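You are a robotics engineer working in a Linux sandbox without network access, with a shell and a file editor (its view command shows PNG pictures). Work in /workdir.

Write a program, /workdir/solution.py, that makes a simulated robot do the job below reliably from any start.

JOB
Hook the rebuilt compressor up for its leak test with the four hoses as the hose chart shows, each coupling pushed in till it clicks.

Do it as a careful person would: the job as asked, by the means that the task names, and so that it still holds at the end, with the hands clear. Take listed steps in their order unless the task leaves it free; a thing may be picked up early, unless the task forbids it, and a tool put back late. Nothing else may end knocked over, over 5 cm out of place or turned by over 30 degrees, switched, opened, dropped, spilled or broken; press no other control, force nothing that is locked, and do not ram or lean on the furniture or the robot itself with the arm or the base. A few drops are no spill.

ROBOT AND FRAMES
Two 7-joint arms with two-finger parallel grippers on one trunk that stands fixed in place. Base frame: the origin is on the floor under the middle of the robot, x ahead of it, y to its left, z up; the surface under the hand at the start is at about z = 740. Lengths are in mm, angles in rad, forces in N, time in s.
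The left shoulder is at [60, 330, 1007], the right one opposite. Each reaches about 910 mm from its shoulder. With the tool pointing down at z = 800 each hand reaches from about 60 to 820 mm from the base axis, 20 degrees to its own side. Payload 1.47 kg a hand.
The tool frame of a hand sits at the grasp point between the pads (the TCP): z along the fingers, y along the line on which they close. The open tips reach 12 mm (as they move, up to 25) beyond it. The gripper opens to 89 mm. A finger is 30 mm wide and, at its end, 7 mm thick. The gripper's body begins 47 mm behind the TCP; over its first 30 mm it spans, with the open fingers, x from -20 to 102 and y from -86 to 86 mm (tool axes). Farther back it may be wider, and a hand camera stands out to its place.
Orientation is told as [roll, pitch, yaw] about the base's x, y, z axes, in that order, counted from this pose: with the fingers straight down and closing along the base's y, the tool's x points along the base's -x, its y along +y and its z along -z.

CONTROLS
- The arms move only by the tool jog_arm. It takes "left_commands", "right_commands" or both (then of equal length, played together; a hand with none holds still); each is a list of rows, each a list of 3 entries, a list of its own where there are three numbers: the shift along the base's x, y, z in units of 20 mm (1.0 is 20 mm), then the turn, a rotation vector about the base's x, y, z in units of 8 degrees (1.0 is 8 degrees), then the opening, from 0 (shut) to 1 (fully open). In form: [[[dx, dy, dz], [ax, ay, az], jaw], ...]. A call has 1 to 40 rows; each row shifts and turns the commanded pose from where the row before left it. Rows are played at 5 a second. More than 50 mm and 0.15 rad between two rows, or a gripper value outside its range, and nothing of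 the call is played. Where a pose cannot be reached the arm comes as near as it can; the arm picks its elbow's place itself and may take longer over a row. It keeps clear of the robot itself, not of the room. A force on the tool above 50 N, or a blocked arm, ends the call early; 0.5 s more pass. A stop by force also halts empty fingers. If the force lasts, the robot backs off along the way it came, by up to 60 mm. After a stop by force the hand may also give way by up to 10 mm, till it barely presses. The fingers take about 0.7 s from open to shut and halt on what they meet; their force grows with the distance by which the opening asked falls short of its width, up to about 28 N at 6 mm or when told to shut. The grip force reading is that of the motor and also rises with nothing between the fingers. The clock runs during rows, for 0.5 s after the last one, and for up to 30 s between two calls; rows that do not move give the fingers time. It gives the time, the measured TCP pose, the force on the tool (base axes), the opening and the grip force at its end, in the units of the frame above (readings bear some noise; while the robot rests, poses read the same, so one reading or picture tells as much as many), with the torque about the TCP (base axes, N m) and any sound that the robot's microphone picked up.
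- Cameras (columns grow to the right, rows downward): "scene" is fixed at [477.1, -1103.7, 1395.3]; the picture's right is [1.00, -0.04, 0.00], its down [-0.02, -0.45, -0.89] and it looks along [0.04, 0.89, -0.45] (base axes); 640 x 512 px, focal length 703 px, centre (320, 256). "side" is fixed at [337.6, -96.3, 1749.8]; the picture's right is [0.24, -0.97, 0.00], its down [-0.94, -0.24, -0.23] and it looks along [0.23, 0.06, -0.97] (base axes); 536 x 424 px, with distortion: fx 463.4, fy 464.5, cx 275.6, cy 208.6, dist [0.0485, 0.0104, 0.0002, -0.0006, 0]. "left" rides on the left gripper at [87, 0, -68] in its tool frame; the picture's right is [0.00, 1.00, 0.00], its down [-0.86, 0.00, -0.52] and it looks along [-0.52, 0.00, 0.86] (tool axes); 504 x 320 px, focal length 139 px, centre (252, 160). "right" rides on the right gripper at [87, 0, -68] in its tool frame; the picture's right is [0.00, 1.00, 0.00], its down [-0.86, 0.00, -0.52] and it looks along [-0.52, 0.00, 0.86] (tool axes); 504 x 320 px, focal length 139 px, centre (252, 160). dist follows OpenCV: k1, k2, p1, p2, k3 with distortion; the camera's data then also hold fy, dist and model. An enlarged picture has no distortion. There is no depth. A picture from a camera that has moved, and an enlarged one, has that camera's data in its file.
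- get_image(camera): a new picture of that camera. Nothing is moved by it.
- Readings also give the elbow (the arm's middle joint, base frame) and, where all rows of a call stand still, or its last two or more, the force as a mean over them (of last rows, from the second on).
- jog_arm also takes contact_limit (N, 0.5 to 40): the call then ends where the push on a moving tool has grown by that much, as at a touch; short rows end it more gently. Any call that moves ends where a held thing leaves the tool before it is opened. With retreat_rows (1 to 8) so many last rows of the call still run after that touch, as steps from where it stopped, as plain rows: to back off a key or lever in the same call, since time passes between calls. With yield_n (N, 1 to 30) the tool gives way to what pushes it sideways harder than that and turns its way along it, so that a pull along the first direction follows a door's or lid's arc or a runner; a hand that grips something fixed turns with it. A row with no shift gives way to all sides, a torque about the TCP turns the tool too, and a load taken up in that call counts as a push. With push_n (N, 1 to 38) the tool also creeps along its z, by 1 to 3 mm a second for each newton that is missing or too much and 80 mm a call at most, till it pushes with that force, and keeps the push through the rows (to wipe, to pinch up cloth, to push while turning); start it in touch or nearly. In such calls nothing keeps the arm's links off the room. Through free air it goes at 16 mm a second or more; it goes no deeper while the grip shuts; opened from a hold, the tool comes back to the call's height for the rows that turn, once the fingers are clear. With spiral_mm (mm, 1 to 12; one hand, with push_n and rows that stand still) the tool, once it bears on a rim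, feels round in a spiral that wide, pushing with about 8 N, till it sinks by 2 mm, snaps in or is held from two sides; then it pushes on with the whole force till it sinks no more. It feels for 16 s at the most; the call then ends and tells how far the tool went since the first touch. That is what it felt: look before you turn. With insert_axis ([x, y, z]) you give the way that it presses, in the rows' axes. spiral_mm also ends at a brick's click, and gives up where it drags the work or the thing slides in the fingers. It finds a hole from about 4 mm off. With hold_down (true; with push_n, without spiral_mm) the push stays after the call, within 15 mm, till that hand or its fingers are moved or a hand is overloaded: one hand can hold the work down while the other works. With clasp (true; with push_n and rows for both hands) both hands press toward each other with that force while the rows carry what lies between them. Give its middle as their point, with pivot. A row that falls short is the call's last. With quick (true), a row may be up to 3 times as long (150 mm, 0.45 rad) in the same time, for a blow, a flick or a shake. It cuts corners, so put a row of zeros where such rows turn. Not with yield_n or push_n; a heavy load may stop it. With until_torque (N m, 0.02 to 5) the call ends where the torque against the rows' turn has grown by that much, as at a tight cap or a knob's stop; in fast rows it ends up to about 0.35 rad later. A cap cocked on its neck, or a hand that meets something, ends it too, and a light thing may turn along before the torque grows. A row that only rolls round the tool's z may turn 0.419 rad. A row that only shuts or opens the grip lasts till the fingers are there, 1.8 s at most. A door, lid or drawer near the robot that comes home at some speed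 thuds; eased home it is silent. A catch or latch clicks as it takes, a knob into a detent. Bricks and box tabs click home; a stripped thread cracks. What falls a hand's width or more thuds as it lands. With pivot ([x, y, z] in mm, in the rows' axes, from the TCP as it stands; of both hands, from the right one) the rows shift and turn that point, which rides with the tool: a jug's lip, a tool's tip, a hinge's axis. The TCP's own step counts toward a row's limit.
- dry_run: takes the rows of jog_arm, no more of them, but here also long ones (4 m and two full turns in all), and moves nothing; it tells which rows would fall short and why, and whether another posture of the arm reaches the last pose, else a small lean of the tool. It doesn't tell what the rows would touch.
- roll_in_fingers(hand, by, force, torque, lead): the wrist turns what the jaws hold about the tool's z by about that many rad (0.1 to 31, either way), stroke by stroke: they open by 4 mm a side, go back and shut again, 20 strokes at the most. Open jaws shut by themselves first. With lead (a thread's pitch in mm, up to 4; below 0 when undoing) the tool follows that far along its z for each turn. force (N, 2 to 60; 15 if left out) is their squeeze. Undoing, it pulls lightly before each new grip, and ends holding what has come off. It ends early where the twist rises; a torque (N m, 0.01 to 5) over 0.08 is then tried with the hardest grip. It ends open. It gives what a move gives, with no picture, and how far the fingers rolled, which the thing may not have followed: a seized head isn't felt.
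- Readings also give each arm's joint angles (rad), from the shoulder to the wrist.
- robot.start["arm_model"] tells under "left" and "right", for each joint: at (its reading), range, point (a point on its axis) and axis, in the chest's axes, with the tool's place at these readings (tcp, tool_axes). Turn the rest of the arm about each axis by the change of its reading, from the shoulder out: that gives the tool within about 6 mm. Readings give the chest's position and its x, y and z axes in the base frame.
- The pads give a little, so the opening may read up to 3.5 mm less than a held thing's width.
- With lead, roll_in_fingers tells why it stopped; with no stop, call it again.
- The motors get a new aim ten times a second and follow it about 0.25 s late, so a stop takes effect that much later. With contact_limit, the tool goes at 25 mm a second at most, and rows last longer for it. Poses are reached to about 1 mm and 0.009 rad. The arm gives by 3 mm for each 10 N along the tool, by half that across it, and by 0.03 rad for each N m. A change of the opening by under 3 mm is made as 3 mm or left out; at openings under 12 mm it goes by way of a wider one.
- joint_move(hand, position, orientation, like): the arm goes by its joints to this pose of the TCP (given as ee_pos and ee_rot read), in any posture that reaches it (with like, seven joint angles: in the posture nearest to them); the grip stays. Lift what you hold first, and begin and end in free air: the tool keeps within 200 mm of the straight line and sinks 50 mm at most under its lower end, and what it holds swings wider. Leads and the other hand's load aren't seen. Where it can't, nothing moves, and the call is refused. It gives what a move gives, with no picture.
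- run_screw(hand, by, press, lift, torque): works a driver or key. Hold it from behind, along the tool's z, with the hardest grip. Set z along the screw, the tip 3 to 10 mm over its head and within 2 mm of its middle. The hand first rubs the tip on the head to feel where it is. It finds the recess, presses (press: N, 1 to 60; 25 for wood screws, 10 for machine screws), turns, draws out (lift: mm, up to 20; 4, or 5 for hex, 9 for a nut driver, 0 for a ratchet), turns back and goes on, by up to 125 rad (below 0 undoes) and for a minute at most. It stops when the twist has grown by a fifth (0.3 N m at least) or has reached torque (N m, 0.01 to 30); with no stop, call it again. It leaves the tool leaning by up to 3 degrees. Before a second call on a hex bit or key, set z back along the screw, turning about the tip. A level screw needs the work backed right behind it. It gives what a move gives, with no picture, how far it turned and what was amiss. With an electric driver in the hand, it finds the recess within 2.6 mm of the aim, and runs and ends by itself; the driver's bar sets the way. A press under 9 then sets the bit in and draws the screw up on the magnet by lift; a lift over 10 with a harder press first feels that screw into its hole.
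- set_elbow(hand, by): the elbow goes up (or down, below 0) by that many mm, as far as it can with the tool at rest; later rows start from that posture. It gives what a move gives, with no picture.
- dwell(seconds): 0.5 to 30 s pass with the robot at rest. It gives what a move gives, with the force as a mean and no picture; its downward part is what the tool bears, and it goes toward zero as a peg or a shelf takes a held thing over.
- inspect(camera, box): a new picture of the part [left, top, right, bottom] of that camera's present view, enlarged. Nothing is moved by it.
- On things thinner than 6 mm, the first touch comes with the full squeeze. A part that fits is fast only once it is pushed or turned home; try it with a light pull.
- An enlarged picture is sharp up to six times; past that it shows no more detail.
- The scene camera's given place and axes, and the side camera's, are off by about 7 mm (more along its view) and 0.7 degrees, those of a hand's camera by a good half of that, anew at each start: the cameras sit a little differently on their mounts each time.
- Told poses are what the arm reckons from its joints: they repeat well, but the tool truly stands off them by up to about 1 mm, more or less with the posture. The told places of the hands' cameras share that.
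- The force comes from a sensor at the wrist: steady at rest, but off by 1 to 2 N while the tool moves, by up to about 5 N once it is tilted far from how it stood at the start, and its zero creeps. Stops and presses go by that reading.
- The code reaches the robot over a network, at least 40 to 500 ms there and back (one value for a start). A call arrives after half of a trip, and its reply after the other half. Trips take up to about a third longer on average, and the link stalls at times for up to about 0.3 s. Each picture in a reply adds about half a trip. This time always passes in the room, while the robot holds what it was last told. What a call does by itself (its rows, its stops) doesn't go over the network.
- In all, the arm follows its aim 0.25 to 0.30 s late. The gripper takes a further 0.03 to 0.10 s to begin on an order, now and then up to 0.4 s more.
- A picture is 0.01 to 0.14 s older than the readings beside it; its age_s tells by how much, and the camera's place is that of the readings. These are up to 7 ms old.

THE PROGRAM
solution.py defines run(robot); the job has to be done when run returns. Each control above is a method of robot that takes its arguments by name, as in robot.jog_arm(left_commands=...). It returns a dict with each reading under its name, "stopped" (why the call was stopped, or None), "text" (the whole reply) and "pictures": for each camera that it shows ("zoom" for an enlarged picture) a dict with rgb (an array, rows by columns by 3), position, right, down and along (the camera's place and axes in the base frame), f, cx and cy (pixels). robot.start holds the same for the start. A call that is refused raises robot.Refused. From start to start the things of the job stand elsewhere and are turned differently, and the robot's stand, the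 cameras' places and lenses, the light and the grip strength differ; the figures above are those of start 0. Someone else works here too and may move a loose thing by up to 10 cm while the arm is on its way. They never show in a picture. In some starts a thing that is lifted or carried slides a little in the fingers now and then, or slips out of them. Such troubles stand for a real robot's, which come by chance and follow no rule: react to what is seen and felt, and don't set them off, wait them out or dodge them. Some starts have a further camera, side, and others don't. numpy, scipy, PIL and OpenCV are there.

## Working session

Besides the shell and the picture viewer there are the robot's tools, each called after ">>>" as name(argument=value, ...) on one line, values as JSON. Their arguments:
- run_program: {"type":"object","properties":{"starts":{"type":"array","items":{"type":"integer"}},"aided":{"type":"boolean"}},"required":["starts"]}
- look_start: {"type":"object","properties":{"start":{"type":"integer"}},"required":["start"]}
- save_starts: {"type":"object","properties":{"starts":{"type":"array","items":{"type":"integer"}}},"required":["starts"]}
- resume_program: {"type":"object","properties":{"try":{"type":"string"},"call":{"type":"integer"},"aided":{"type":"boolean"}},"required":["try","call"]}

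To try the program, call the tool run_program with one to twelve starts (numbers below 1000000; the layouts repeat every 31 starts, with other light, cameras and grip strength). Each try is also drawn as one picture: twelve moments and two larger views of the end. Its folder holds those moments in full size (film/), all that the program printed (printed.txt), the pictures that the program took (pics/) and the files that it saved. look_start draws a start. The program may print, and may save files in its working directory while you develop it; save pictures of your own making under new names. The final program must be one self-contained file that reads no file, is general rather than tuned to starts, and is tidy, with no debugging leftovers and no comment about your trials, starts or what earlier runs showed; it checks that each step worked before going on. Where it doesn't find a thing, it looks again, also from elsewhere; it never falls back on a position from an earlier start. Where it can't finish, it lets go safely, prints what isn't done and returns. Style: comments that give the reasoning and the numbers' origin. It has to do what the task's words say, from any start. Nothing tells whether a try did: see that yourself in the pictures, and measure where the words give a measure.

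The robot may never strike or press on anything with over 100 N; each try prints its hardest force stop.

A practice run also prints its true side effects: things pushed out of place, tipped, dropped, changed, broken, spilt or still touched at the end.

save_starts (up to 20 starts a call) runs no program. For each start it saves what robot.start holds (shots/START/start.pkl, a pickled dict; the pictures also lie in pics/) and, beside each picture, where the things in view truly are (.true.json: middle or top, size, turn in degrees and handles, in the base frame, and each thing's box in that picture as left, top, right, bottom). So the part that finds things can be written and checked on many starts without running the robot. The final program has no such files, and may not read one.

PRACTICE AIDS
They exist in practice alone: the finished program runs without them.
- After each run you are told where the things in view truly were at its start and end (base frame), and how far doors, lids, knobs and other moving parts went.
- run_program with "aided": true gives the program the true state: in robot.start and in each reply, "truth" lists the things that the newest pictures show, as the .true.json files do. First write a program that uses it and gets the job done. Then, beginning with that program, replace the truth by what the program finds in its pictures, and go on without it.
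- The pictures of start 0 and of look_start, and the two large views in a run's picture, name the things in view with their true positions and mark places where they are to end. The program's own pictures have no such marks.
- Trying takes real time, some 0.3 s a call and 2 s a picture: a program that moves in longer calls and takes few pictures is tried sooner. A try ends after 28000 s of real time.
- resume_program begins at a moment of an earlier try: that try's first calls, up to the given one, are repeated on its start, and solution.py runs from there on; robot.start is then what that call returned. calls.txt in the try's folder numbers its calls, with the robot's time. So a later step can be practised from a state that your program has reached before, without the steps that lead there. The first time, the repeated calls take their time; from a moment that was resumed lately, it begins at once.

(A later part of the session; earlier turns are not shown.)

View /workdir/runs/023_start153/film.png

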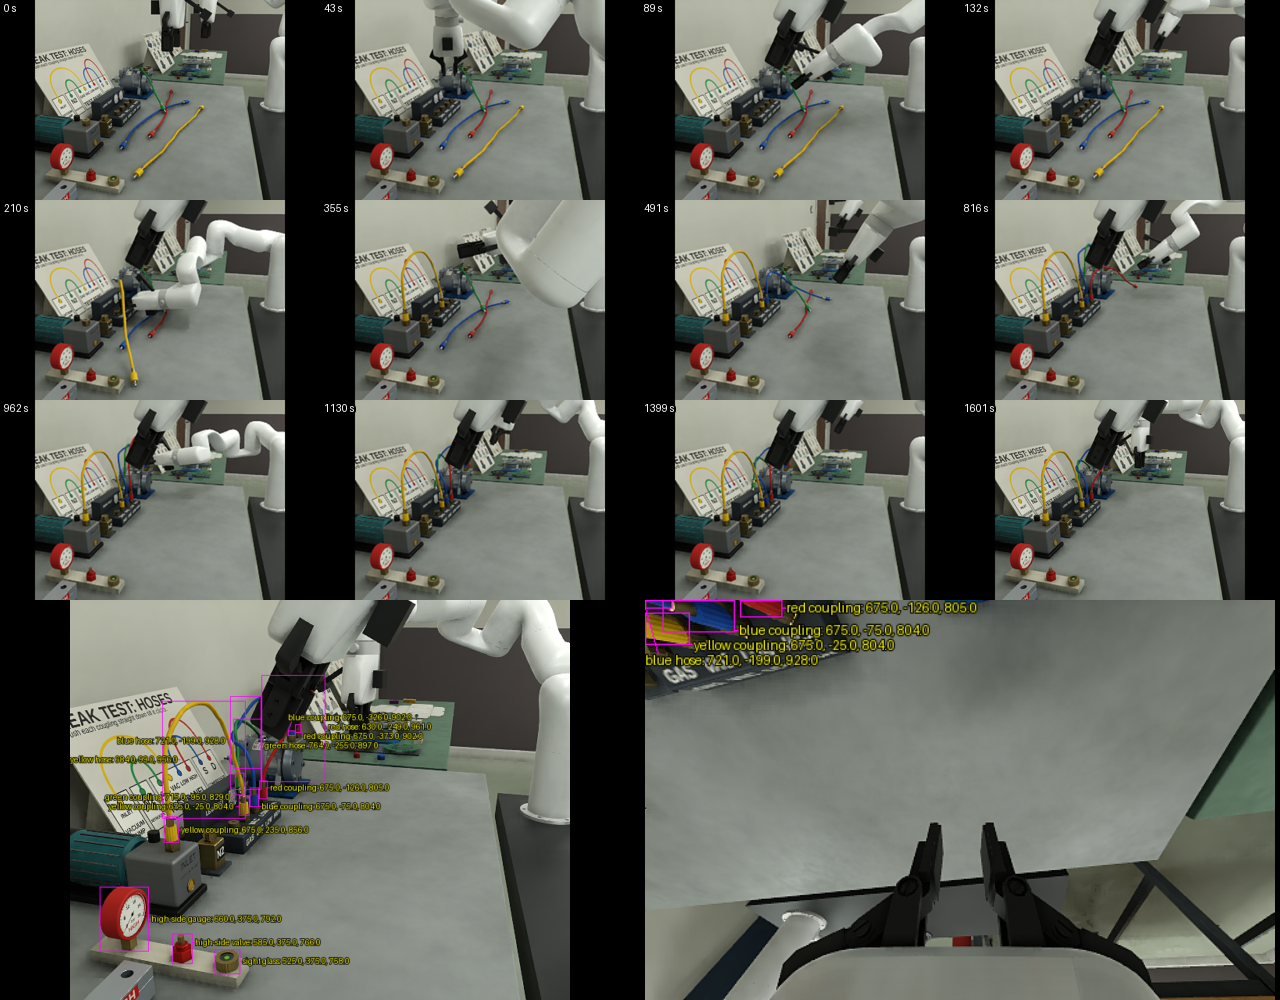

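```bash
cd /workdir && cat src/60_job.py
```

```text
# ---------------------------------------------------------------- the job

SEATED = 12.0          # a body's middle over its socket's mouth, once it has snapped in
CATCH = 5.0            # it stands so much higher while it bears on the catch
MOST_PUSH = 41.0       # push fits take up to 35 N; the robot stops at 50
GIVE = 0.65            # mm that the level hand yields to 1 N from below
MOST_STEPS = 24        # eight ends, with room for rakes, slips and things that were moved

# Looks for couplings as (target, camera's offset from it, tool's pitch, zoom),
# from the panel's foot and for the left hand; the right hand mirrors them.
# Looks overlap, so that two of them show each place.
OVER_BENCH = (((-135, 150, 0), (-150, 0, 340), 33, 2.0), ((-135, 360, 0), (-60, 0, 360), 25, 2.0))
FROM_FRONT = (((-20, 80, 70), (-185, 0, 190), 50, 2.0), ((-20, 280, 120), (-170, 0, 170), 53, 2.0))
FROM_ASIDE = (((-20, 40, 70), (-185, 120, 190), 50, 2.0), ((-20, 280, 120), (-170, -100, 170), 53, 2.0))
FROM_HIGH = (((30, 80, 40), (-110, 0, 440), 28, 2.6), ((30, 260, 40), (-110, 0, 440), 28, 2.6),
             ((-90, 480, 0), (-90, 0, 400), 25, 2.0), ((-250, 200, 0), (-20, 0, 380), 20, 2.0))

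Plan = namedtuple("Plan", "cost coupling means socket")     # means: a Grip or a Rake


class Job:
    """What is known of the bench, and the steps that get the hoses plugged in."""

    def __init__(self, robot):
        self.hands = [Hand(robot, "left"), Hand(robot, "right")]
        self.middle = np.array([700.0, 0.0, BENCH])    # the panel's foot; where to look first
        self.sockets, self.chart = {}, {}
        self.plugged = set()
        self.tried = []                                # poses of all grips and rakes so far

    # ------------------------------------------------------------ looking

    def tour(self, stations):
        """Pictures from both hands; stations(side) lists (target, camera's offset, axes, zoom)."""
        views = []
        for hand in self.hands:
            for target, offset, axes, zoom in stations(hand.side):
                pose = camera_at(target + offset, axes)
                # Hoses that are plugged in arch up into the lower looks.
                hand.wary |= bool(self.plugged) and pose.position[2] < self.middle[2] + 210
                views.append(hand.look_from(pose, target, zoom))
            hand.go_home()
        return views

    def find_sockets(self):
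        """Look at the units from many sides, and from further aside if a socket is missing."""
        def stations(side):
            outer = self.middle + ([0, 270 + aside, 90] if side > 0 else [0, -280 + aside, 150])
            panel = self.middle + [0, 20 + aside, 52]
            return [(outer, [-30, 40 * side, 270], pitched(25), 2.2),
                    (outer, [-170, 0, 230], pitched(45), 2.2),
                    (outer, [-60, -90 * side, 250], pitched(25), 2.2),
                    (panel, [-30, 0, 270], pitched(25), 2.2),
                    (panel, [-60, -60 * side, 250], pitched(10, -70 * side), 2.2),
                    (panel, [-180, 30 * side, 230], pitched(50), 2.2)]

        views = []
        for aside in (0, 90, -90):
            views += self.tour(stations)
            self.sockets = locate_sockets(views, [hand.camera for hand in self.hands])
            print({k: v.round(1).tolist() for k, v in self.sockets.items()})  # dev
            print("mounts", [(h.camera.mount[:3], np.degrees(h.camera.mount[3:])) for h in self.hands])  # dev
            if len(self.sockets) == len(SOCKETS):
                self.middle = (self.sockets["VAC"] + self.sockets["LOW"]) / 2
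                self.middle[2] = np.mean([mouth[2] - SOCKETS[name] for name, mouth in self.sockets.items()])
                return True
        return False

    def find_chart(self):
        """Read the chart, which stands behind the panel; from elsewhere if a dot is hidden."""
        dots = self.middle + [175, 0, 105]
        for offset, hand in itertools.product(([-350, 30, 170], [-300, 110, 250], [-400, -60, 220]), self.hands):
            pose = camera_at(dots + np.multiply(offset, [1, hand.side, 1]), pitched(52))
            self.chart = read_chart(hand.look_from(pose, dots, 2.2), dots)
            hand.go_home()
            print(self.chart)  # dev
            if self.chart:
                return True
        return False

    def survey(self, looks):
        return self.tour(lambda side: [(self.middle + np.multiply(target, [1, side, 1]), offset, pitched(pitch), zoom)
                                       for target, offset, pitch, zoom in looks])

    def is_loose(self, coupling):
        """False for a coupling that has been plugged in, and for brass taken for yellow."""
        return not any(np.linalg.norm((coupling.centre - mouth)[:2]) < (22 if name in self.plugged else 14)
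                       and coupling.centre[2] < mouth[2] + 2 * SEATED * (name in self.plugged)
                       for name, mouth in self.sockets.items())

    def check_plugs(self):
        """Strike off the sockets whose couplings have come out again.

        Where hoses hide a coupling from every look, its click has to do.
        """
        unsure = {name: colour for colour, names in self.chart.items() for name in names}
        for looks in (FROM_FRONT, FROM_ASIDE):
            views = self.survey(looks) if unsure else []
            for name, colour in list(unsure.items()):
                seated = self.is_seated(views, colour, name)
                if seated is not None:
                    del unsure[name]
                if seated is False:
                    self.plugged.remove(name)

    def is_seated(self, views, colour, socket):
        """Whether a coupling of this colour is home in the socket; None if the views do not tell."""
        mouth = self.sockets[socket]
        guess = Coupling(colour, mouth + SEATED * UP, -UP)
        views = [view for view in views if view.shows(view.project(guess.centre)[0], 25)]
        if any(hole_near(view, mouth) is not None for view in views):
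            print("empty", socket)  # dev
            return False
        if views:
            coupling, doubts = fit_coupling(views, guess, np.diag([3.0, 3, 0.05, 3, 3, 3]))
            rise = coupling.centre[2] - guess.centre[2]
            print("seated?", socket, coupling.centre - guess.centre, doubts)  # dev
            # Seated ones read -4 to +1 mm; one that has not snapped stands 5 mm higher.
            if doubts.min() < 1.5 * MOST_DOUBT and rise > -4:
                return bool(rise < 2.5)
        return None

    # ------------------------------------------------------------ planning

    def free(self):
        """The sockets that each hose has yet to be plugged into."""
        return {colour: [name for name in names if name not in self.plugged]
                for colour, names in self.chart.items()}

    def obstacles(self, hoses=False):
        """Boxes round the units and the seated couplings, or round the hoses that rise from those."""
        boxes = [(self.sockets[name] - [9, 9, 0], self.sockets[name] + [9, 9, 200 if hoses else 40])
                 for name in self.plugged]
        return boxes if hoses else boxes + [
            (np.append(self.sockets[name][:2] + [x[0], y[0]], 0.0),
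             np.append(self.sockets[name][:2] + [x[1], y[1]], self.middle[2] + height))
            for name, x, y, height in UNITS]

    def grips(self, coupling, others, views, leans=(12, 25, 35), deepest=2.0):
        """(cost, grip) for the ways to take a coupling.

        A plain grip costs about 7.  One that may graze a unit costs some 30
        more, one with a finger over another hose some 100 more.
        """
        bench, hard, soft = self.middle[2], self.obstacles(), self.obstacles(hoses=True)
        down = frame(coupling.axis, -UP)[:, 0]
        for roll, lean, gap in itertools.product(range(-160, 181, 20), leans, (WORKING_GAP, 22.0)):
            approach = turn(coupling.axis * np.radians(roll)) @ down
            grip, depth = make_grip(coupling, approach, np.radians(lean), gap, bench, deepest)
            if depth < deepest - 5 or lowest_of_wrist(grip.pose) < bench + 5:
                continue
            points = hand_points(grip.pose, gap)
            room = min(clearance(points - back * grip.pose.axes[:, 2], hard) for back in (0, 45))
            if room > -5:          # the boxes are a little larger than what they hold
                yield (3 * np.linalg.norm(turn_between(grip.pose.axes, pitched(72)))
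                       + 0.5 * max(lean - 12, 0) + 1.5 * (deepest - depth) + 0.3 * (WORKING_GAP - gap)
                       + 10 * ramp(room, 25, 3) + 30 * ramp(room, 3, -5)
                       + 10 * ramp(clearance(points, soft), 5, -5)
                       + 2000 * crowding(grip, coupling, others, views, bench)), grip

    def rakes(self, coupling, spots):
        """(cost, rake) for the ways to draw a coupling away from the units with shut fingers behind it."""
        bench, hard = self.middle[2], self.obstacles()
        if clearance(coupling.centre[None], hard) > 90:      # further than the hand is wide
            return
        for spot in spots:
            along = np.linalg.norm(spot - coupling.centre)
            level = frame(UP, coupling.axis + coupling.centre - spot)[:, 0]
            pulls = [pull for pull in (np.cross(UP, level), np.cross(level, UP)) if pull[0] < 0.3]
            for pull, quarter, behind, tilt in itertools.product(pulls, range(4), (9, 17, 29), (0, 20, 35)):
                # The fingers slant away from the pull, which keeps the hand off the units.
                # Flat side on they fit into less room; edge on, the hand above them does.
                axes = frame(-UP - np.tan(np.radians(tilt)) * pull, turn(UP * quarter * np.pi / 2) @ level)
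                half = 15.0 if quarter % 2 else FINGER_THICK
                tip = spot - (behind + half) * pull
                tip[2] = max(bench + 1.5 + half * np.sin(np.radians(tilt)), spot[2] - 8 - 0.1 * along)
                rake = Rake(Pose(tip - FINGER_TIP * axes[:, 2], axes), 110 * pull, 0.0)
                room = self.room_for(rake)
                if room > 2:
                    yield (40 + 0.05 * along + 0.3 * (29 - behind) + 0.1 * tilt + 0.4 * (half - FINGER_THICK)
                           + 10 * ramp(room, 12, 2)), rake

    def tugs(self, coupling, spots, others, views):
        """(cost, rake) for the ways to pinch a coupling or its hose and lay it down on the open bench.

        The tool leans away from its camera, which then needs no room beside the fingers.
        """
        pull = self.middle + [-190, np.clip(coupling.centre[1] - self.middle[1], -320, 280), 10] - coupling.centre
        if pull[0] > 0 or np.linalg.norm(pull) < 60:
            return
        for spot, way in itertools.product(spots, (1, -1)):
            piece = coupling._replace(centre=spot, axis=way * unit(coupling.axis + coupling.centre - spot))
            for cost, grip in self.grips(piece, others, views, leans=(-20, -30, -40, -55), deepest=7.0):
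                rake = Rake(grip.pose, pull, grip.gap)
                if self.room_for(rake) > -5:
                    yield 42 + cost + 0.1 * np.linalg.norm(spot - coupling.centre), rake

    def room_for(self, rake):
        """How far the hand keeps from the units as it comes down and as it draws."""
        points, hard, level = hand_points(rake.pose, rake.gap), self.obstacles(), rake.pull * [1, 1, 0]
        return min(clearance(points + by, hard) for by in (-45 * rake.pose.axes[:, 2], 0, level / 4, level / 2, level))

    def repeat_cost(self, pose):
        """A way that has been tried here has failed, or the coupling would be gone."""
        return sum(15 + 40 * (np.linalg.norm(turn_between(pose.axes, old.axes)) < 0.2)
                   for old in self.tried if np.linalg.norm(pose.position - old.position) < 25)

    def plans(self, views):
        """What could be done next, the cheapest first."""
        free = self.free()
        loose = [coupling for colour in COLOURS if free[colour]
                 for coupling in find_couplings(views, colour) if self.is_loose(coupling)]
        print("loose", [(c.colour, c.centre.round().tolist(), c.axis.round(1).tolist()) for c in loose])  # dev
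        plans = []
        for colour, names in free.items():
            ends = [coupling for coupling in loose if coupling.colour == colour][:len(names)]
            others = [[other for other in loose if other is not end] for end in ends]
            grips = [list(self.grips(end, rest, views)) for end, rest in zip(ends, others)]
            for coupling, rest, own in zip(ends, others, grips):
                # The hose runs off to one side: its left end goes to the left socket.
                left = (coupling.centre[1] > np.mean([end.centre[1] for end in ends])
                        if len(ends) == 2 else coupling.axis[1] > 0)
                socket, cost = names[0 if left else -1], 0.0
                if len(names) == 2:
                    # Finish a hose before the next.  Begin at its lower socket,
                    # which leaves the free end resting on the bench.
                    cost += 50 + 0.4 * max(0.0, SOCKETS[socket] - min(SOCKETS[name] for name in names) - 20)
                    cost += 5 * (not left)
                    # A hose that is pulled from under another, or over it, drags it to
                    # the units: so take the topmost first, and those nearest to the units.
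                    cost += 30 * sum(lies_under(views, colour, other) for other in COLOURS
                                     if other != colour and len(free[other]) == 2)
                    cost += 0.12 * (self.middle[0] - np.mean([end.centre[0] - 150 * end.axis[0] for end in ends]))
                # Unless both ends can be taken, a hose is best drawn out while it still lies flat.
                unready = 100 * (sum(map(bool, grips)) < len(names))
                spots = [coupling.centre, *hose_spots(views, coupling, self.middle[2])]
                for ways, more in ((own, unready), (self.rakes(coupling, spots), 0),
                                   (self.tugs(coupling, spots, rest, views), 0)):
                    options = [Plan(cost + more + extra + self.repeat_cost(means.pose), coupling, means, socket)
                               for extra, means in ways]
                    plans += sorted(options, key=lambda plan: plan.cost)[:8]
                    print("  ", colour, socket, round(cost), sorted(round(o.cost) for o in options)[:3])  # dev
        return sorted(plans, key=lambda plan: plan.cost)

    def over(self, pose):
        """Above the pose and before the hoses' arches, where the hand can move fast."""
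        return Pose(np.array([min(pose.position[0], self.middle[0] - 180), pose.position[1], 1050.0]), pose.axes)

    def way_to(self, hand, grip):
        """Down to a view of the coupling from aside, then to one from straight before the fingers."""
        far, sideways = backed_off(grip.pose, 110), 90 * grip.pose.axes[:, 1]

        def merit(by):             # room first; then toward the robot, up and outward
            room = clearance(hand_points(shifted(far, by), grip.gap), self.obstacles())
            return min(room, 15), by @ [-1.0, 0.3 * hand.side, 1.0]

        aside = shifted(far, max((sideways, -sideways), key=merit))
        return self.over(aside), aside, backed_off(grip.pose, 45)

    def way_from(self, hand, grasp, held, socket):
        """Up, then upright before the socket, then over it."""
        mouth = self.sockets[socket]
        return shifted(grasp, 60 * UP), upright(hand, held, mouth + [-90, 0, 55]), hovering(hand, held, mouth)

    def way_back(self, pose, distance):
        """Back along the fingers, then up before the hoses' arches."""
        back = backed_off(pose, distance)
        return back, self.over(back)

    def way_of_rake(self, rake):
        """In from the side that it draws to, down along the fingers, and out."""
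        above = backed_off(rake.pose, 45)
        before = shifted(above, rake.pull * [0.5, 0.5, 0])
        return self.over(before), before, above, rake.pose, shifted(rake.pose, rake.pull)

    def choose(self, plans):
        """The cheapest plan that a hand can follow all the way, with that hand; the nearer if both can.

        That hand is left over the place, in the posture from which the way was tried out.
        """
        for plan in plans:
            pose, mouth = plan.means.pose, self.sockets[plan.socket]
            for hand in sorted(self.hands, key=lambda hand: -hand.side * (pose.position[1] + mouth[1])):
                if isinstance(plan.means, Rake):
                    over, *way = self.way_of_rake(plan.means)
                else:
                    held = in_tool(plan.coupling, pose)
                    home = upright(hand, held, mouth - 25 * UP)
                    over, *way = (*self.way_to(hand, plan.means), pose, *self.way_from(hand, pose, held, plan.socket),
                                  home, *self.way_back(home, 110))
                if all(map(hand.linkage.spans, way)):
                    if hand.go(over) and hand.reaches(*way):
                        return plan, hand
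                    print("out of reach", hand.name, plan.socket, round(plan.cost))  # dev
                    hand.go(hand.home)
        return None, None

    # ------------------------------------------------------------ handling

    def rake(self, hand, rake):
        _, before, above, down, _ = self.way_of_rake(rake)
        hand.set_gap(rake.gap)
        if hand.move(before, above, contact_limit=TOUCH):
            hand.move(down, pace=5, contact_limit=5)
            hand.set_gap(0.0)
            print("rake", hand.name, rake, hand.pose.position - down.position, hand.width)  # dev
            hand.move(shifted(hand.pose, rake.pull * [1, 1, 0] + UP), shifted(hand.pose, rake.pull + UP),
                      pace=10, contact_limit=10)

    def pick(self, hand, coupling, grip):
        """Look at the coupling from near and take it; returns it in tool axes, or None."""
        hand.gap, views = grip.gap, []
        for pose in self.way_to(hand, grip)[1:]:
            views.append(hand.look_from(pose, coupling.centre, 4.0, contact_limit=TOUCH))
            if hand.wary:
                return None
        seen, doubts = fit_coupling(views, coupling)
        print("pick", hand.name, grip.approach, "%.2f" % grip.lean, grip.gap, seen.centre - coupling.centre, seen.axis, doubts, true_off(seen))  # dev
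        if doubts.max() > 1.5 * MOST_DOUBT or np.linalg.norm(seen.centre - coupling.centre) > 10:
            return None            # it has been moved since the survey, or is hidden
        # Where it lies flat on the bench, that tells its distance better than the pictures do.
        rise = self.middle[2] + BODY[2] - seen.centre[2]
        if abs(rise) < 3.5 and abs(seen.axis[2]) < 0.15 and grip.approach[2] < -0.7:
            ray = seen.centre - views[-1].pose()[0]
            seen = seen._replace(centre=seen.centre + ray * rise / ray[2])
            print("flat %.1f" % rise, true_off(seen))  # dev
        grip, depth = make_grip(seen, grip.approach, grip.lean, grip.gap, self.middle[2])
        hand.move(backed_off(grip.pose, 25), grip.pose, pace=5, contact_limit=10)
        # Fingers that stay 4 mm short of the axis would squeeze the body out.
        if np.linalg.norm(hand.pose.position - grip.pose.position) < 4 + max(depth, 0):
            hand.set_gap(0.0)
        print("width", hand.width, hand.force, hand.pose.position - grip.pose.position, "depth %.1f" % depth)  # dev
        if not hand.holds(BODY):
            return None
        held = in_tool(seen, hand.pose)
        # The fingers centre what they hold.
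        return held._replace(centre=held.centre * [1, 0, 1], axis=unit(held.axis * [1, 0, 1]))

    def measure(self, hand, held, socket):
        """The coupling in the fingers and the socket's mouth, as one picture shows them.

        What the arm's and the camera's places are off by cancels between the two.
        """
        hand.settle()
        view = hand.look(in_base(held, hand.pose).centre - 16 * UP, 4.0)
        hole = hole_near(view, self.sockets[socket])
        seen = fit_held(view, held, hand.pose)
        print("held", held.centre, "%.2f" % lean_of(held), "seen", seen and seen.centre, seen and "%.2f" % lean_of(seen), "hole", hole if hole is None else hole - self.sockets[socket], true_held(hand, seen or held), "" if seen else "!! swung")  # dev
        return seen, self.sockets[socket] if hole is None else hole

    def push(self, hand, held, mouth):
        """Push the coupling down in short steps, and ease off again.

        Returns "snapped", "stuck" (in the hole) or "astray", and the coupling's
        height over the mouth when it first bore on something.
        """
        hand.settle()
        axes, zero = hand.pose.axes, hand.force
        load, given, bent, bearing, result = np.zeros(3), np.zeros(3), np.zeros(3), np.inf, None
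        trace = []  # dev
        while not result:
            # Going with the side force, and turning against the wrist's sag, keeps the nipple from binding.
            aside, spin = 0.15 * load * [1, 1, 0], turn_between(hand.pose.axes, axes)
            hand.play([hand.row(aside / 3 - UP, spin / 3)] * 3)
            load, given, bent = hand.force - zero, given + aside, bent + spin
            height = in_base(held, hand.pose).centre[2] - mouth[2]
            if load[2] > 2.5 and np.isinf(bearing):
                bearing = height
            if "snap" in hand.text:
                result = "snapped"
            elif hand.stopped or load[2] > MOST_PUSH or height < 3:
                # The hand gets this far past its first touch only if the pads slide down the body.
                result = "stuck" if height < SEATED and SEATED + 3 < bearing < np.inf else "astray"
            # By 13 N a nipple in the hole has sunk 4 mm, through the seal to the catch; on the rim it has not.
            elif load[2] > 13 and bearing - height < 2 and abs(height - SEATED - CATCH) > 1.5:
                result = "astray"
            trace.append("%.1f/%.0f" % (height, load[2]))  # dev
        print("push", " ".join(trace), load, result == "snapped", result, "bent", np.degrees(bent), "wrist %.0f" % hand.wrist_bottom(), hand.joints, hand.elbow)  # dev
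        # Stop short of a pull: 5 N may be enough to draw the coupling out again.
        for _ in range(4):
            if load[2] > 5:
                share = 0.85 * (1 - 2 / load[2])
                hand.play([hand.row(share * (GIVE * load[2] * UP - given) / 5, -share * bent / 5)] * 5)
                load, given, bent = hand.force - zero, (1 - share) * given, (1 - share) * bent
        print("eased", in_base(held, hand.pose).centre - mouth, load, np.degrees(turn_between(hand.pose.axes, axes)))  # dev
        return result, bearing

    def push_by_shoulder(self, hand, held, mouth):
        """Take a stuck coupling by its ferrule and push again; True if it snapped.

        The pads slide on the body at about 36 N, which the stiffest catch may
        ask for.  On the ferrule they come to bear on the body's shoulder.
        """
        stuck = Coupling(held.colour, mouth + (SEATED + CATCH) * UP, -UP)
        axes = upright(hand, held, mouth).axes
        place = Pose(stuck.centre + (4 - BODY[0]) * UP - axes @ FINGER_CORNER, axes)
        for _ in range(2):
            hand.set_gap(22.0)
            # The arm springs back as it lets go, so a second move takes up what the first is off by.
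            if hand.move(place, pace=5, contact_limit=10) or not hand.stopped:
                hand.move(place, pace=5, contact_limit=10)
            hand.set_gap(0.0)
            print("shoulder width", hand.width, hand.force, hand.pose.position - place.position)  # dev
            if hand.holds(FERRULE) and self.push(hand, in_tool(stuck, hand.pose), mouth)[0] == "snapped":
                return True
        return False

    def insert(self, hand, held, socket):
        """Push a coupling that hovers over its socket home; True if it snapped."""
        # From here to the click the wrist comes down by 42 mm.
        if hand.wrist_bottom() < self.middle[2] + 42 + 10:
            print("wrist too low", hand.wrist_bottom())  # dev
            return False
        lean = lean_of(held)       # a sound grip keeps it to 0.1 rad
        # The hole takes a nipple that is up to 2 mm off, so aims 2.5 mm apart leave no gap.
        for x, y in ((0, 0), (0, 0), (2.5, 0), (-2.5, 0), (0, 2.5), (0, -2.5)):
            held, mouth = self.measure(hand, held, socket)
            if not (held and hand.holds(BODY) and abs(lean_of(held) - lean) < 0.15):
                break
            hand.move(upright(hand, held, mouth + [x, y, 3.5]), pace=8, contact_limit=TOUCH)
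            result, bearing = self.push(hand, held, mouth)
            if result != "astray":
                return result == "snapped" or self.push_by_shoulder(hand, held, mouth)
            # The touch on the rim tells what the picture cannot: the distance from the camera.
            if abs(bearing - NIPPLE[1]) < 8:
                ray = held.centre - CAMERA_PLACE
                held = held._replace(centre=held.centre + ray * (NIPPLE[1] - bearing) / (hand.pose.axes[2] @ ray))
            hand.move(shifted(hand.pose, 20 * UP), hovering(hand, held, mouth), pace=8)
        return False

    def plug(self, hand, held, socket):
        """Carry the coupling to its socket and push it home; True if it snapped.

        One that will not go in, or has shifted too far in the fingers, is put back where it was taken.
        """
        grasp = hand.pose
        lifted, before, hover = self.way_from(hand, grasp, held, socket)
        if hand.move(lifted, before, hover, pace=20, contact_limit=TOUCH):
            if self.insert(hand, held, socket):
                return True
            hand.move(shifted(hand.pose, 30 * UP), before, pace=20, contact_limit=2 * TOUCH)
        if hand.holds():
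            hand.move(lifted, shifted(grasp, 3 * UP), pace=20, contact_limit=10)
        return False

    def leave(self, hand, *ways):
        """Let go and go home, by these ways or else back along the fingers."""
        if hand.holds():
            hand.set_gap(32.0)
        # A hose that lies over the hand slips off further back.
        for way in [*ways, *(self.way_back(hand.pose, distance) for distance in (110, 190, 270))]:
            hand.move(*way, pace=20, contact_limit=TOUCH)
            if not hand.stopped:
                break
        hand.go_home()

    def next_plan(self):
        """Look until there is something to do; returns it and the hand for it, or None twice."""
        views = []
        begun = {colour for colour, names in self.free().items() if len(names) == 1}
        for looks in (OVER_BENCH, FROM_FRONT, FROM_HIGH):
            views += self.survey(looks)
            plans = self.plans(views)
            # Search on for the free end of a hose that is half done, before another is laid over it.
            if begun <= {plan.coupling.colour for plan in plans} or looks is FROM_HIGH:
                plan, hand = self.choose(plans)
                if plan:
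                    return plan, hand
        return None, None

    def carry_out(self, plan, hand):
        print("PLAN", hand.name, plan.coupling.colour, plan.socket, type(plan.means).__name__ + "Tug" * (plan.means.gap > 0 and isinstance(plan.means, Rake)), round(plan.cost))  # dev
        self.tried.append(plan.means.pose)
        if isinstance(plan.means, Rake):
            self.rake(hand, plan.means)
            self.leave(hand)
            return
        held = self.pick(hand, plan.coupling, plan.means)
        way_in = hand.trail[:3]
        if held and self.plug(hand, held, plan.socket):
            self.plugged.add(plan.socket)
            self.leave(hand)
        else:
            self.leave(hand, way_in[::-1])     # any other way may hook the camera on a hose

    def plug_all(self):
        for _ in range(MOST_STEPS):
            print("=====")  # dev
            plan, hand = self.next_plan()
            if not plan:
                break
            self.carry_out(plan, hand)
            if len(self.plugged) == len(SOCKETS):
                self.check_plugs()
                if len(self.plugged) == len(SOCKETS):
                    break


def run(robot):
    job = Job(robot)
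    for hand in job.hands:
        hand.go(hand.home)
        hand.sight_fingertips()
    if not job.find_sockets():
        print("Nothing done: sockets not found:", ", ".join(name for name in SOCKETS if name not in job.sockets))
    elif not job.find_chart():
        print("Nothing done: the hose chart could not be read.")
    else:
        job.plug_all()
        missing = [f"{colour} hose at {name}" for colour, names in job.free().items() for name in names]
        print("Not done: " + ", ".join(missing) if missing else "All eight couplings have clicked in.")
```

```bash
cd /workdir && sed -n '120,400p' runs/023_start153/trace.txt | grep -v '\[\]$' | cut -c1-230 | head -170
```

```text
[214] go right [-0.03  0.07 -0.03  0.    0.05 -0.05 -0.04] [ 115. -546. 1205.]
[215] PLAN right blue S Grip 4
[221] pick right [ 0.16  0.03 -0.99] 0.21 28.0 [-2.94  0.07  0.35] [-0.97 -0.21 -0.13] [0.06 0.09] ERR [-1.31  0.05 -1.84] tilt 82/83
[221] flat -0.4 ERR [-1.59 -0.01 -2.19] tilt 82/83
[223] width 16.4 [0.4 0.  0.2] [ 0.11 -0.24  0.33] depth 2.0
[226] score 2.55 slide -0.0 tip -0.01 doubt 0.35
[226] held [-6.69 -0.   20.99] 0.21 seen [-6.69  0.   20.99] 0.20 hole [ 0.09 -0.17  0.  ] ERR [ 0.92 -0.59 -1.66] tilt 1/1 
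[238] push 24.9/0 21.3/0 19.8/2 18.0/6 15.6/5 14.7/10 14.1/13 13.1/18 12.6/20 8.8/19 [-1.8 -2.3 19. ] True snapped bent [ 0.23  1.02 -0.16] wrist 921 [ 2.04 -0.9  -1.83  2.38 -2.72  1.34  2.18] [ 213.1 -520.  1178. ]
[239] eased [ 0.63 -0.2   8.74] [ 2.9 -0.1  2.8] [-0.33 -0.18  0.02]
[243] go right [-0.05  0.04  0.01  0.    0.04 -0.04 -0.04] [ -73.  -540.1 1171. ]
[243] =====
[251] go left [-0.03  0.02  0.01  0.    0.03 -0.03 -0.02] [ -71.   544.  1166.9]
[259] go right [-0.05  0.04  0.01  0.01  0.04 -0.04 -0.03] [ -73.9 -540.2 1170.1]
[259] loose [('red', [517.0, 95.0, 747.0], [-0.0, 1.0, 0.1]), ('red', [563.0, -418.0, 750.0], [0.1, -1.0, -0.0])]
[259]    red HIGH 67 [77, 79]
[259]    red D 104 [110, 112, 118]
[259]    red D 104 [150, 150, 150]
[260] go right [-0.01  0.04 -0.02  0.    0.04 -0.03 -0.02] [ 285.2 -401.9 1188. ]
[261] PLAN right red HIGH Grip 77
[267] pick right [-0.    0.06 -1.  ] 0.21 28.0 [-0.62  2.   -0.53] [0.   1.   0.01] [0.05 0.05] ERR [-0.55  1.8  -1.33] tilt 90/90
[267] flat 1.0 ERR [-0.53  0.55 -0.3 ] tilt 90/90
[269] width 16.4 [-0.2  0.3  0.8] [-0.54 -0.06  0.36] depth 1.2
[272] score 1.56 slide 0.6 tip 0.00 doubt 0.53
[272] held [-6.43 -0.   21.85] 0.21 seen [-6.01 -0.   22.29] 0.21 hole [-0.08  0.47  0.  ] ERR [ 0.88 -0.25 -1.25] tilt 0/1 
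[285] push 23.5/0 21.5/1 20.6/4 20.0/7 16.7/8 16.6/11 15.6/15 15.4/18 15.0/22 14.4/26 9.8/22 [-1.9 -1.  22.3] True snapped bent [0.37 2.16 0.07] wrist 842 [ 2.86 -0.92 -2.26  2.12 -2.57  1.44  2.42] [ 315.  -360.9 1157.8]
[287] eased [0.   0.05 9.75] [-0.5 -0.9  2.9] [ 0.2  -0.39 -0.14]
[291] go right [-0.05  0.04  0.01  0.01  0.04 -0.04 -0.03] [ -73.9 -539.9 1170.9]
[291] =====
[299] go left [-0.02  0.02  0.   -0.    0.03 -0.02 -0.01] [ -69.   545.  1166.9]
[307] go right [-0.06  0.05  0.01  0.01  0.05 -0.05 -0.04] [ -73.9 -538.  1172.1]
[315] go left [-0.03  0.03  0.01 -0.    0.03 -0.03 -0.02] [ -70.1  544.1 1168. ]
[323] go right [-0.05  0.04  0.01  0.    0.04 -0.04 -0.03] [ -73.2 -540.  1171.2]
[323] loose [('green', [698.0, -111.0, 859.0], [-0.2, 0.5, -0.9])]
[323]    green N2 44 [160, 161, 162]
[323]    green N2 44 [84, 84, 86]
[323]    green N2 44 [100, 101, 101]
[337] go left [-0.03  0.02  0.01  0.    0.02 -0.02 -0.02] [ -70.8  545.1 1167.1]
[351] go right [-0.05  0.04  0.01  0.01  0.05 -0.05 -0.04] [ -73.8 -538.1 1172. ]
[351] loose [('green', [699.0, -111.0, 858.0], [-0.2, 0.5, -0.9]), ('green', [765.0, -388.0, 868.0], [0.1, -0.5, -0.9]), ('red', [559.0, -503.0, 754.0], [-0.3, -0.9, -0.4])]
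[351]    green N2 42 [158, 160, 160]
[351]    green N2 42 [82, 82, 84]
[351]    green N2 42 [98, 99, 100]
[351]    red D 0 [4, 5, 6]
[351]    red D 0 [46, 46, 46]
[352] go right [-0.02  0.02  0.    0.    0.02 -0.02 -0.01] [ -67.  -544.1 1171.1]
[353] PLAN right red D Grip 4
[359] pick right [ 0.45  0.27 -0.85] 0.21 28.0 [-0.43  0.29  0.58] [-0.29 -0.85 -0.44] [0.05 0.04] ERR [0.18 0.3  1.82] tilt 64/64
[361] width 17.6 [-0.1  0.1 -0.1] [-0.15 -0.05 -0.12] depth 2.0
[364] score 1.67 slide 0.8 tip 0.01 doubt 0.54
[364] held [-6.41  0.   20.65] 0.21 seen [-5.86  0.   21.23] 0.22 hole [ 0.18 -0.13  0.  ] ERR [-0.53  0.44  1.64] tilt 0/0 
[375] push 23.7/1 21.9/3 21.4/5 18.6/6 17.8/9 17.3/13 16.6/15 15.9/18 12.3/17 [-1.  -0.8 16.7] True snapped bent [0.34 1.76 0.03] wrist 900 [ 1.77 -1.45 -1.69  2.41 -2.95  1.36  1.7 ] [ 169.1 -606.3 1036. ]
[377] eased [-0.51  0.19 12.21] [-3.4 -1.1  4.5] [ 0.09 -0.09  0.1 ]
[381] go right [-0.05  0.04  0.01  0.01  0.04 -0.04 -0.03] [ -73.  -540.1 1170. ]
[381] =====
[389] go left [-0.03  0.02  0.01  0.    0.02 -0.03 -0.01] [ -70.1  544.9 1166.9]
[397] go right [-0.05  0.05  0.01  0.    0.05 -0.05 -0.03] [ -74.1 -538.  1173.2]
[405] go left [-0.02  0.02  0.    0.    0.02 -0.02 -0.01] [ -69.9  545.9 1166.2]
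[413] go right [-0.05  0.04  0.01  0.01  0.04 -0.05 -0.03] [ -74.1 -539.  1171.1]
[413] loose [('green', [698.0, -110.0, 858.0], [-0.2, 0.5, -0.8])]
[413]    green N2 43 [160, 161, 161]
[413]    green N2 43 [83, 83, 85]
[413]    green N2 43 [100, 100, 100]
[414] go right [-0.04  0.07 -0.01  0.    0.06 -0.06 -0.03] [ 200.  -516.  1192.9]
[415] PLAN right green N2 Rake 85
[419] rake right Rake(pose=Pose(position=array([723.71, -99.3 , 873.38]), axes=array([[-0.4 ,  0.86,  0.31],
       [ 0.92,  0.38,  0.14],
       [ 0.  ,  0.34, -0.94]])), pull=array([-100.68,  -44.32,    0.  ]), gap=0.0) [ 0.19 -0.7  -0.28] 0.0
[420]    !! jog_arm ['stopped in row 9 (right hand): the force on the tool changed by as much as was asked; the commanded pose now l']
[423] go right [ 0.03 -0.03 -0.01 -0.   -0.03  0.03  0.02] [ -61.1 -558.9 1153.1]
[423] =====
[431] go left [-0.03  0.03  0.01 -0.    0.03 -0.03 -0.02] [ -69.9  543.1 1169.2]
[439] go right [-0.04  0.04  0.01  0.    0.04 -0.04 -0.03] [ -72.9 -540.  1170.8]
[447] go left [-0.03  0.02  0.01  0.    0.03 -0.03 -0.02] [ -71.   543.9 1166.8]
[455] go right [-0.05  0.04  0.01  0.01  0.04 -0.04 -0.03] [ -72.8 -540.1 1171. ]
[469] go left [-0.03  0.03  0.01  0.    0.03 -0.02 -0.02] [ -70.1  544.1 1167.2]
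[483] go right [-0.05  0.04  0.01  0.01  0.03 -0.04 -0.03] [ -74.  -539.8 1170. ]
[483] loose [('green', [730.0, -96.0, 860.0], [-0.2, 0.6, -0.8])]
[483]    green N2 39 [156, 157, 167]
[483]    green N2 39 [79, 79, 81]
[483]    green N2 39 [93, 94, 95]
[484] go right [-0.04  0.07 -0.01  0.    0.06 -0.06 -0.03] [ 214.1 -504.  1194.1]
[485] PLAN right green N2 Rake 81
[489] rake right Rake(pose=Pose(position=array([756.06, -86.08, 875.41]), axes=array([[-0.35,  0.88,  0.32],
       [ 0.94,  0.33,  0.12],
       [ 0.  ,  0.34, -0.94]])), pull=array([-102.95,  -38.75,    0.  ]), gap=0.0) [1.24 0.18 3.79] 0.0
[490]    !! jog_arm ['stopped in row 13 (right hand): the force on the tool changed by as much as was asked; the commanded pose now ']
[493] go right [-0.05  0.04  0.01  0.    0.04 -0.04 -0.04] [ -72.9 -540.  1170. ]
[493] =====
[501] go left [-0.04  0.03  0.01  0.01  0.02 -0.03 -0.01] [ -72.   543.  1167.9]
[509] go right [-0.05  0.04  0.01  0.    0.04 -0.04 -0.03] [ -73.1 -540.  1171. ]
[517] go left [-0.03  0.02  0.    0.    0.02 -0.03 -0.02] [ -70.   546.1 1166. ]
[525] go right [-0.05  0.04  0.01  0.01  0.04 -0.04 -0.03] [ -73.1 -540.  1170. ]
[525] loose [('green', [735.0, -84.0, 857.0], [-0.3, 0.6, -0.7])]
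[525]    green N2 38 [168, 169, 171]
[525]    green N2 38 [81, 81, 93]
[525]    green N2 38 [101, 101, 101]
[526] go right [-0.06  0.09 -0.02  0.01  0.07 -0.08 -0.04] [ 213.  -500.  1198.1]
[527] PLAN right green N2 Rake 95
[531] rake right Rake(pose=Pose(position=array([760.32, -73.2 , 871.68]), axes=array([[ 0.41, -0.86,  0.31],
       [-0.91, -0.38,  0.14],
       [-0.  , -0.34, -0.94]])), pull=array([-100.52,  -44.67,    0.  ]), gap=0.0) [1.58 0.7  2.72] 0.0
[532]    !! jog_arm ['stopped in row 12 (right hand): the force on the tool changed by as much as was asked; the commanded pose now ']
[533]    !! jog_arm ['stopped in row 5 (right hand): the force on the tool changed by as much as was asked; the commanded pose now l']
[534]    !! jog_arm ['stopped in row 3 (right hand): the force on the tool changed by as much as was asked; the commanded pose now l']
[535]    !! jog_arm ['stopped in row 2 (right hand): the force on the tool changed by as much as was asked; the commanded pose now l']
[536]    !! jog_arm ['stopped in row 2 (right hand): the force on the tool changed by as much as was asked; the commanded pose now l']
[536] =====
[544] go left [-0.03  0.03  0.   -0.    0.03 -0.03 -0.02] [ -70.1  543.9 1166.9]
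[545]    !! jog_arm ['stopped in row 2 (right hand): the force on the tool changed by as much as was asked; the commanded pose now l']
[548]    !! jog_arm ['stopped in row 2 (right hand): the force on the tool changed by as much as was asked; the commanded pose now l']
[551]    !! jog_arm ['stopped in row 1 (right hand): the force on the tool changed by as much as was asked; the commanded pose now l']
[559] go left [-0.03  0.02  0.    0.    0.02 -0.03 -0.02] [ -70.   545.  1165.9]
[560]    !! jog_arm ['stopped in row 3 (right hand): the force on the tool changed by as much as was asked; the commanded pose now l']
[563]    !! jog_arm ['stopped in row 2 (right hand): the force on the tool changed by as much as was asked; the commanded pose now l']
[566]    !! jog_arm ['stopped in row 1 (right hand): the force on the tool changed by as much as was asked; the commanded pose now l']
[580] go left [-0.03  0.02  0.01  0.    0.02 -0.02 -0.01] [ -69.9  545.1 1165.9]
[581]    !! jog_arm ['stopped in row 1 (right hand): the force on the tool changed by as much as was asked; the commanded pose now l']
[584]    !! jog_arm ['stopped in row 1 (right hand): the force on the tool changed by as much as was asked; the commanded pose now l']
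[587]    !! jog_arm ['stopped in row 1 (right hand): the force on the tool changed by as much as was asked; the commanded pose now l']
[590]    !! jog_arm ['stopped in row 1 (right hand): the force on the tool changed by as much as was asked; the commanded pose now l']
[593]    !! jog_arm ['stopped in row 1 (right hand): the force on the tool changed by as much as was asked; the commanded pose now l']
[593] Not done: green hose at N2, green hose at GAS
```

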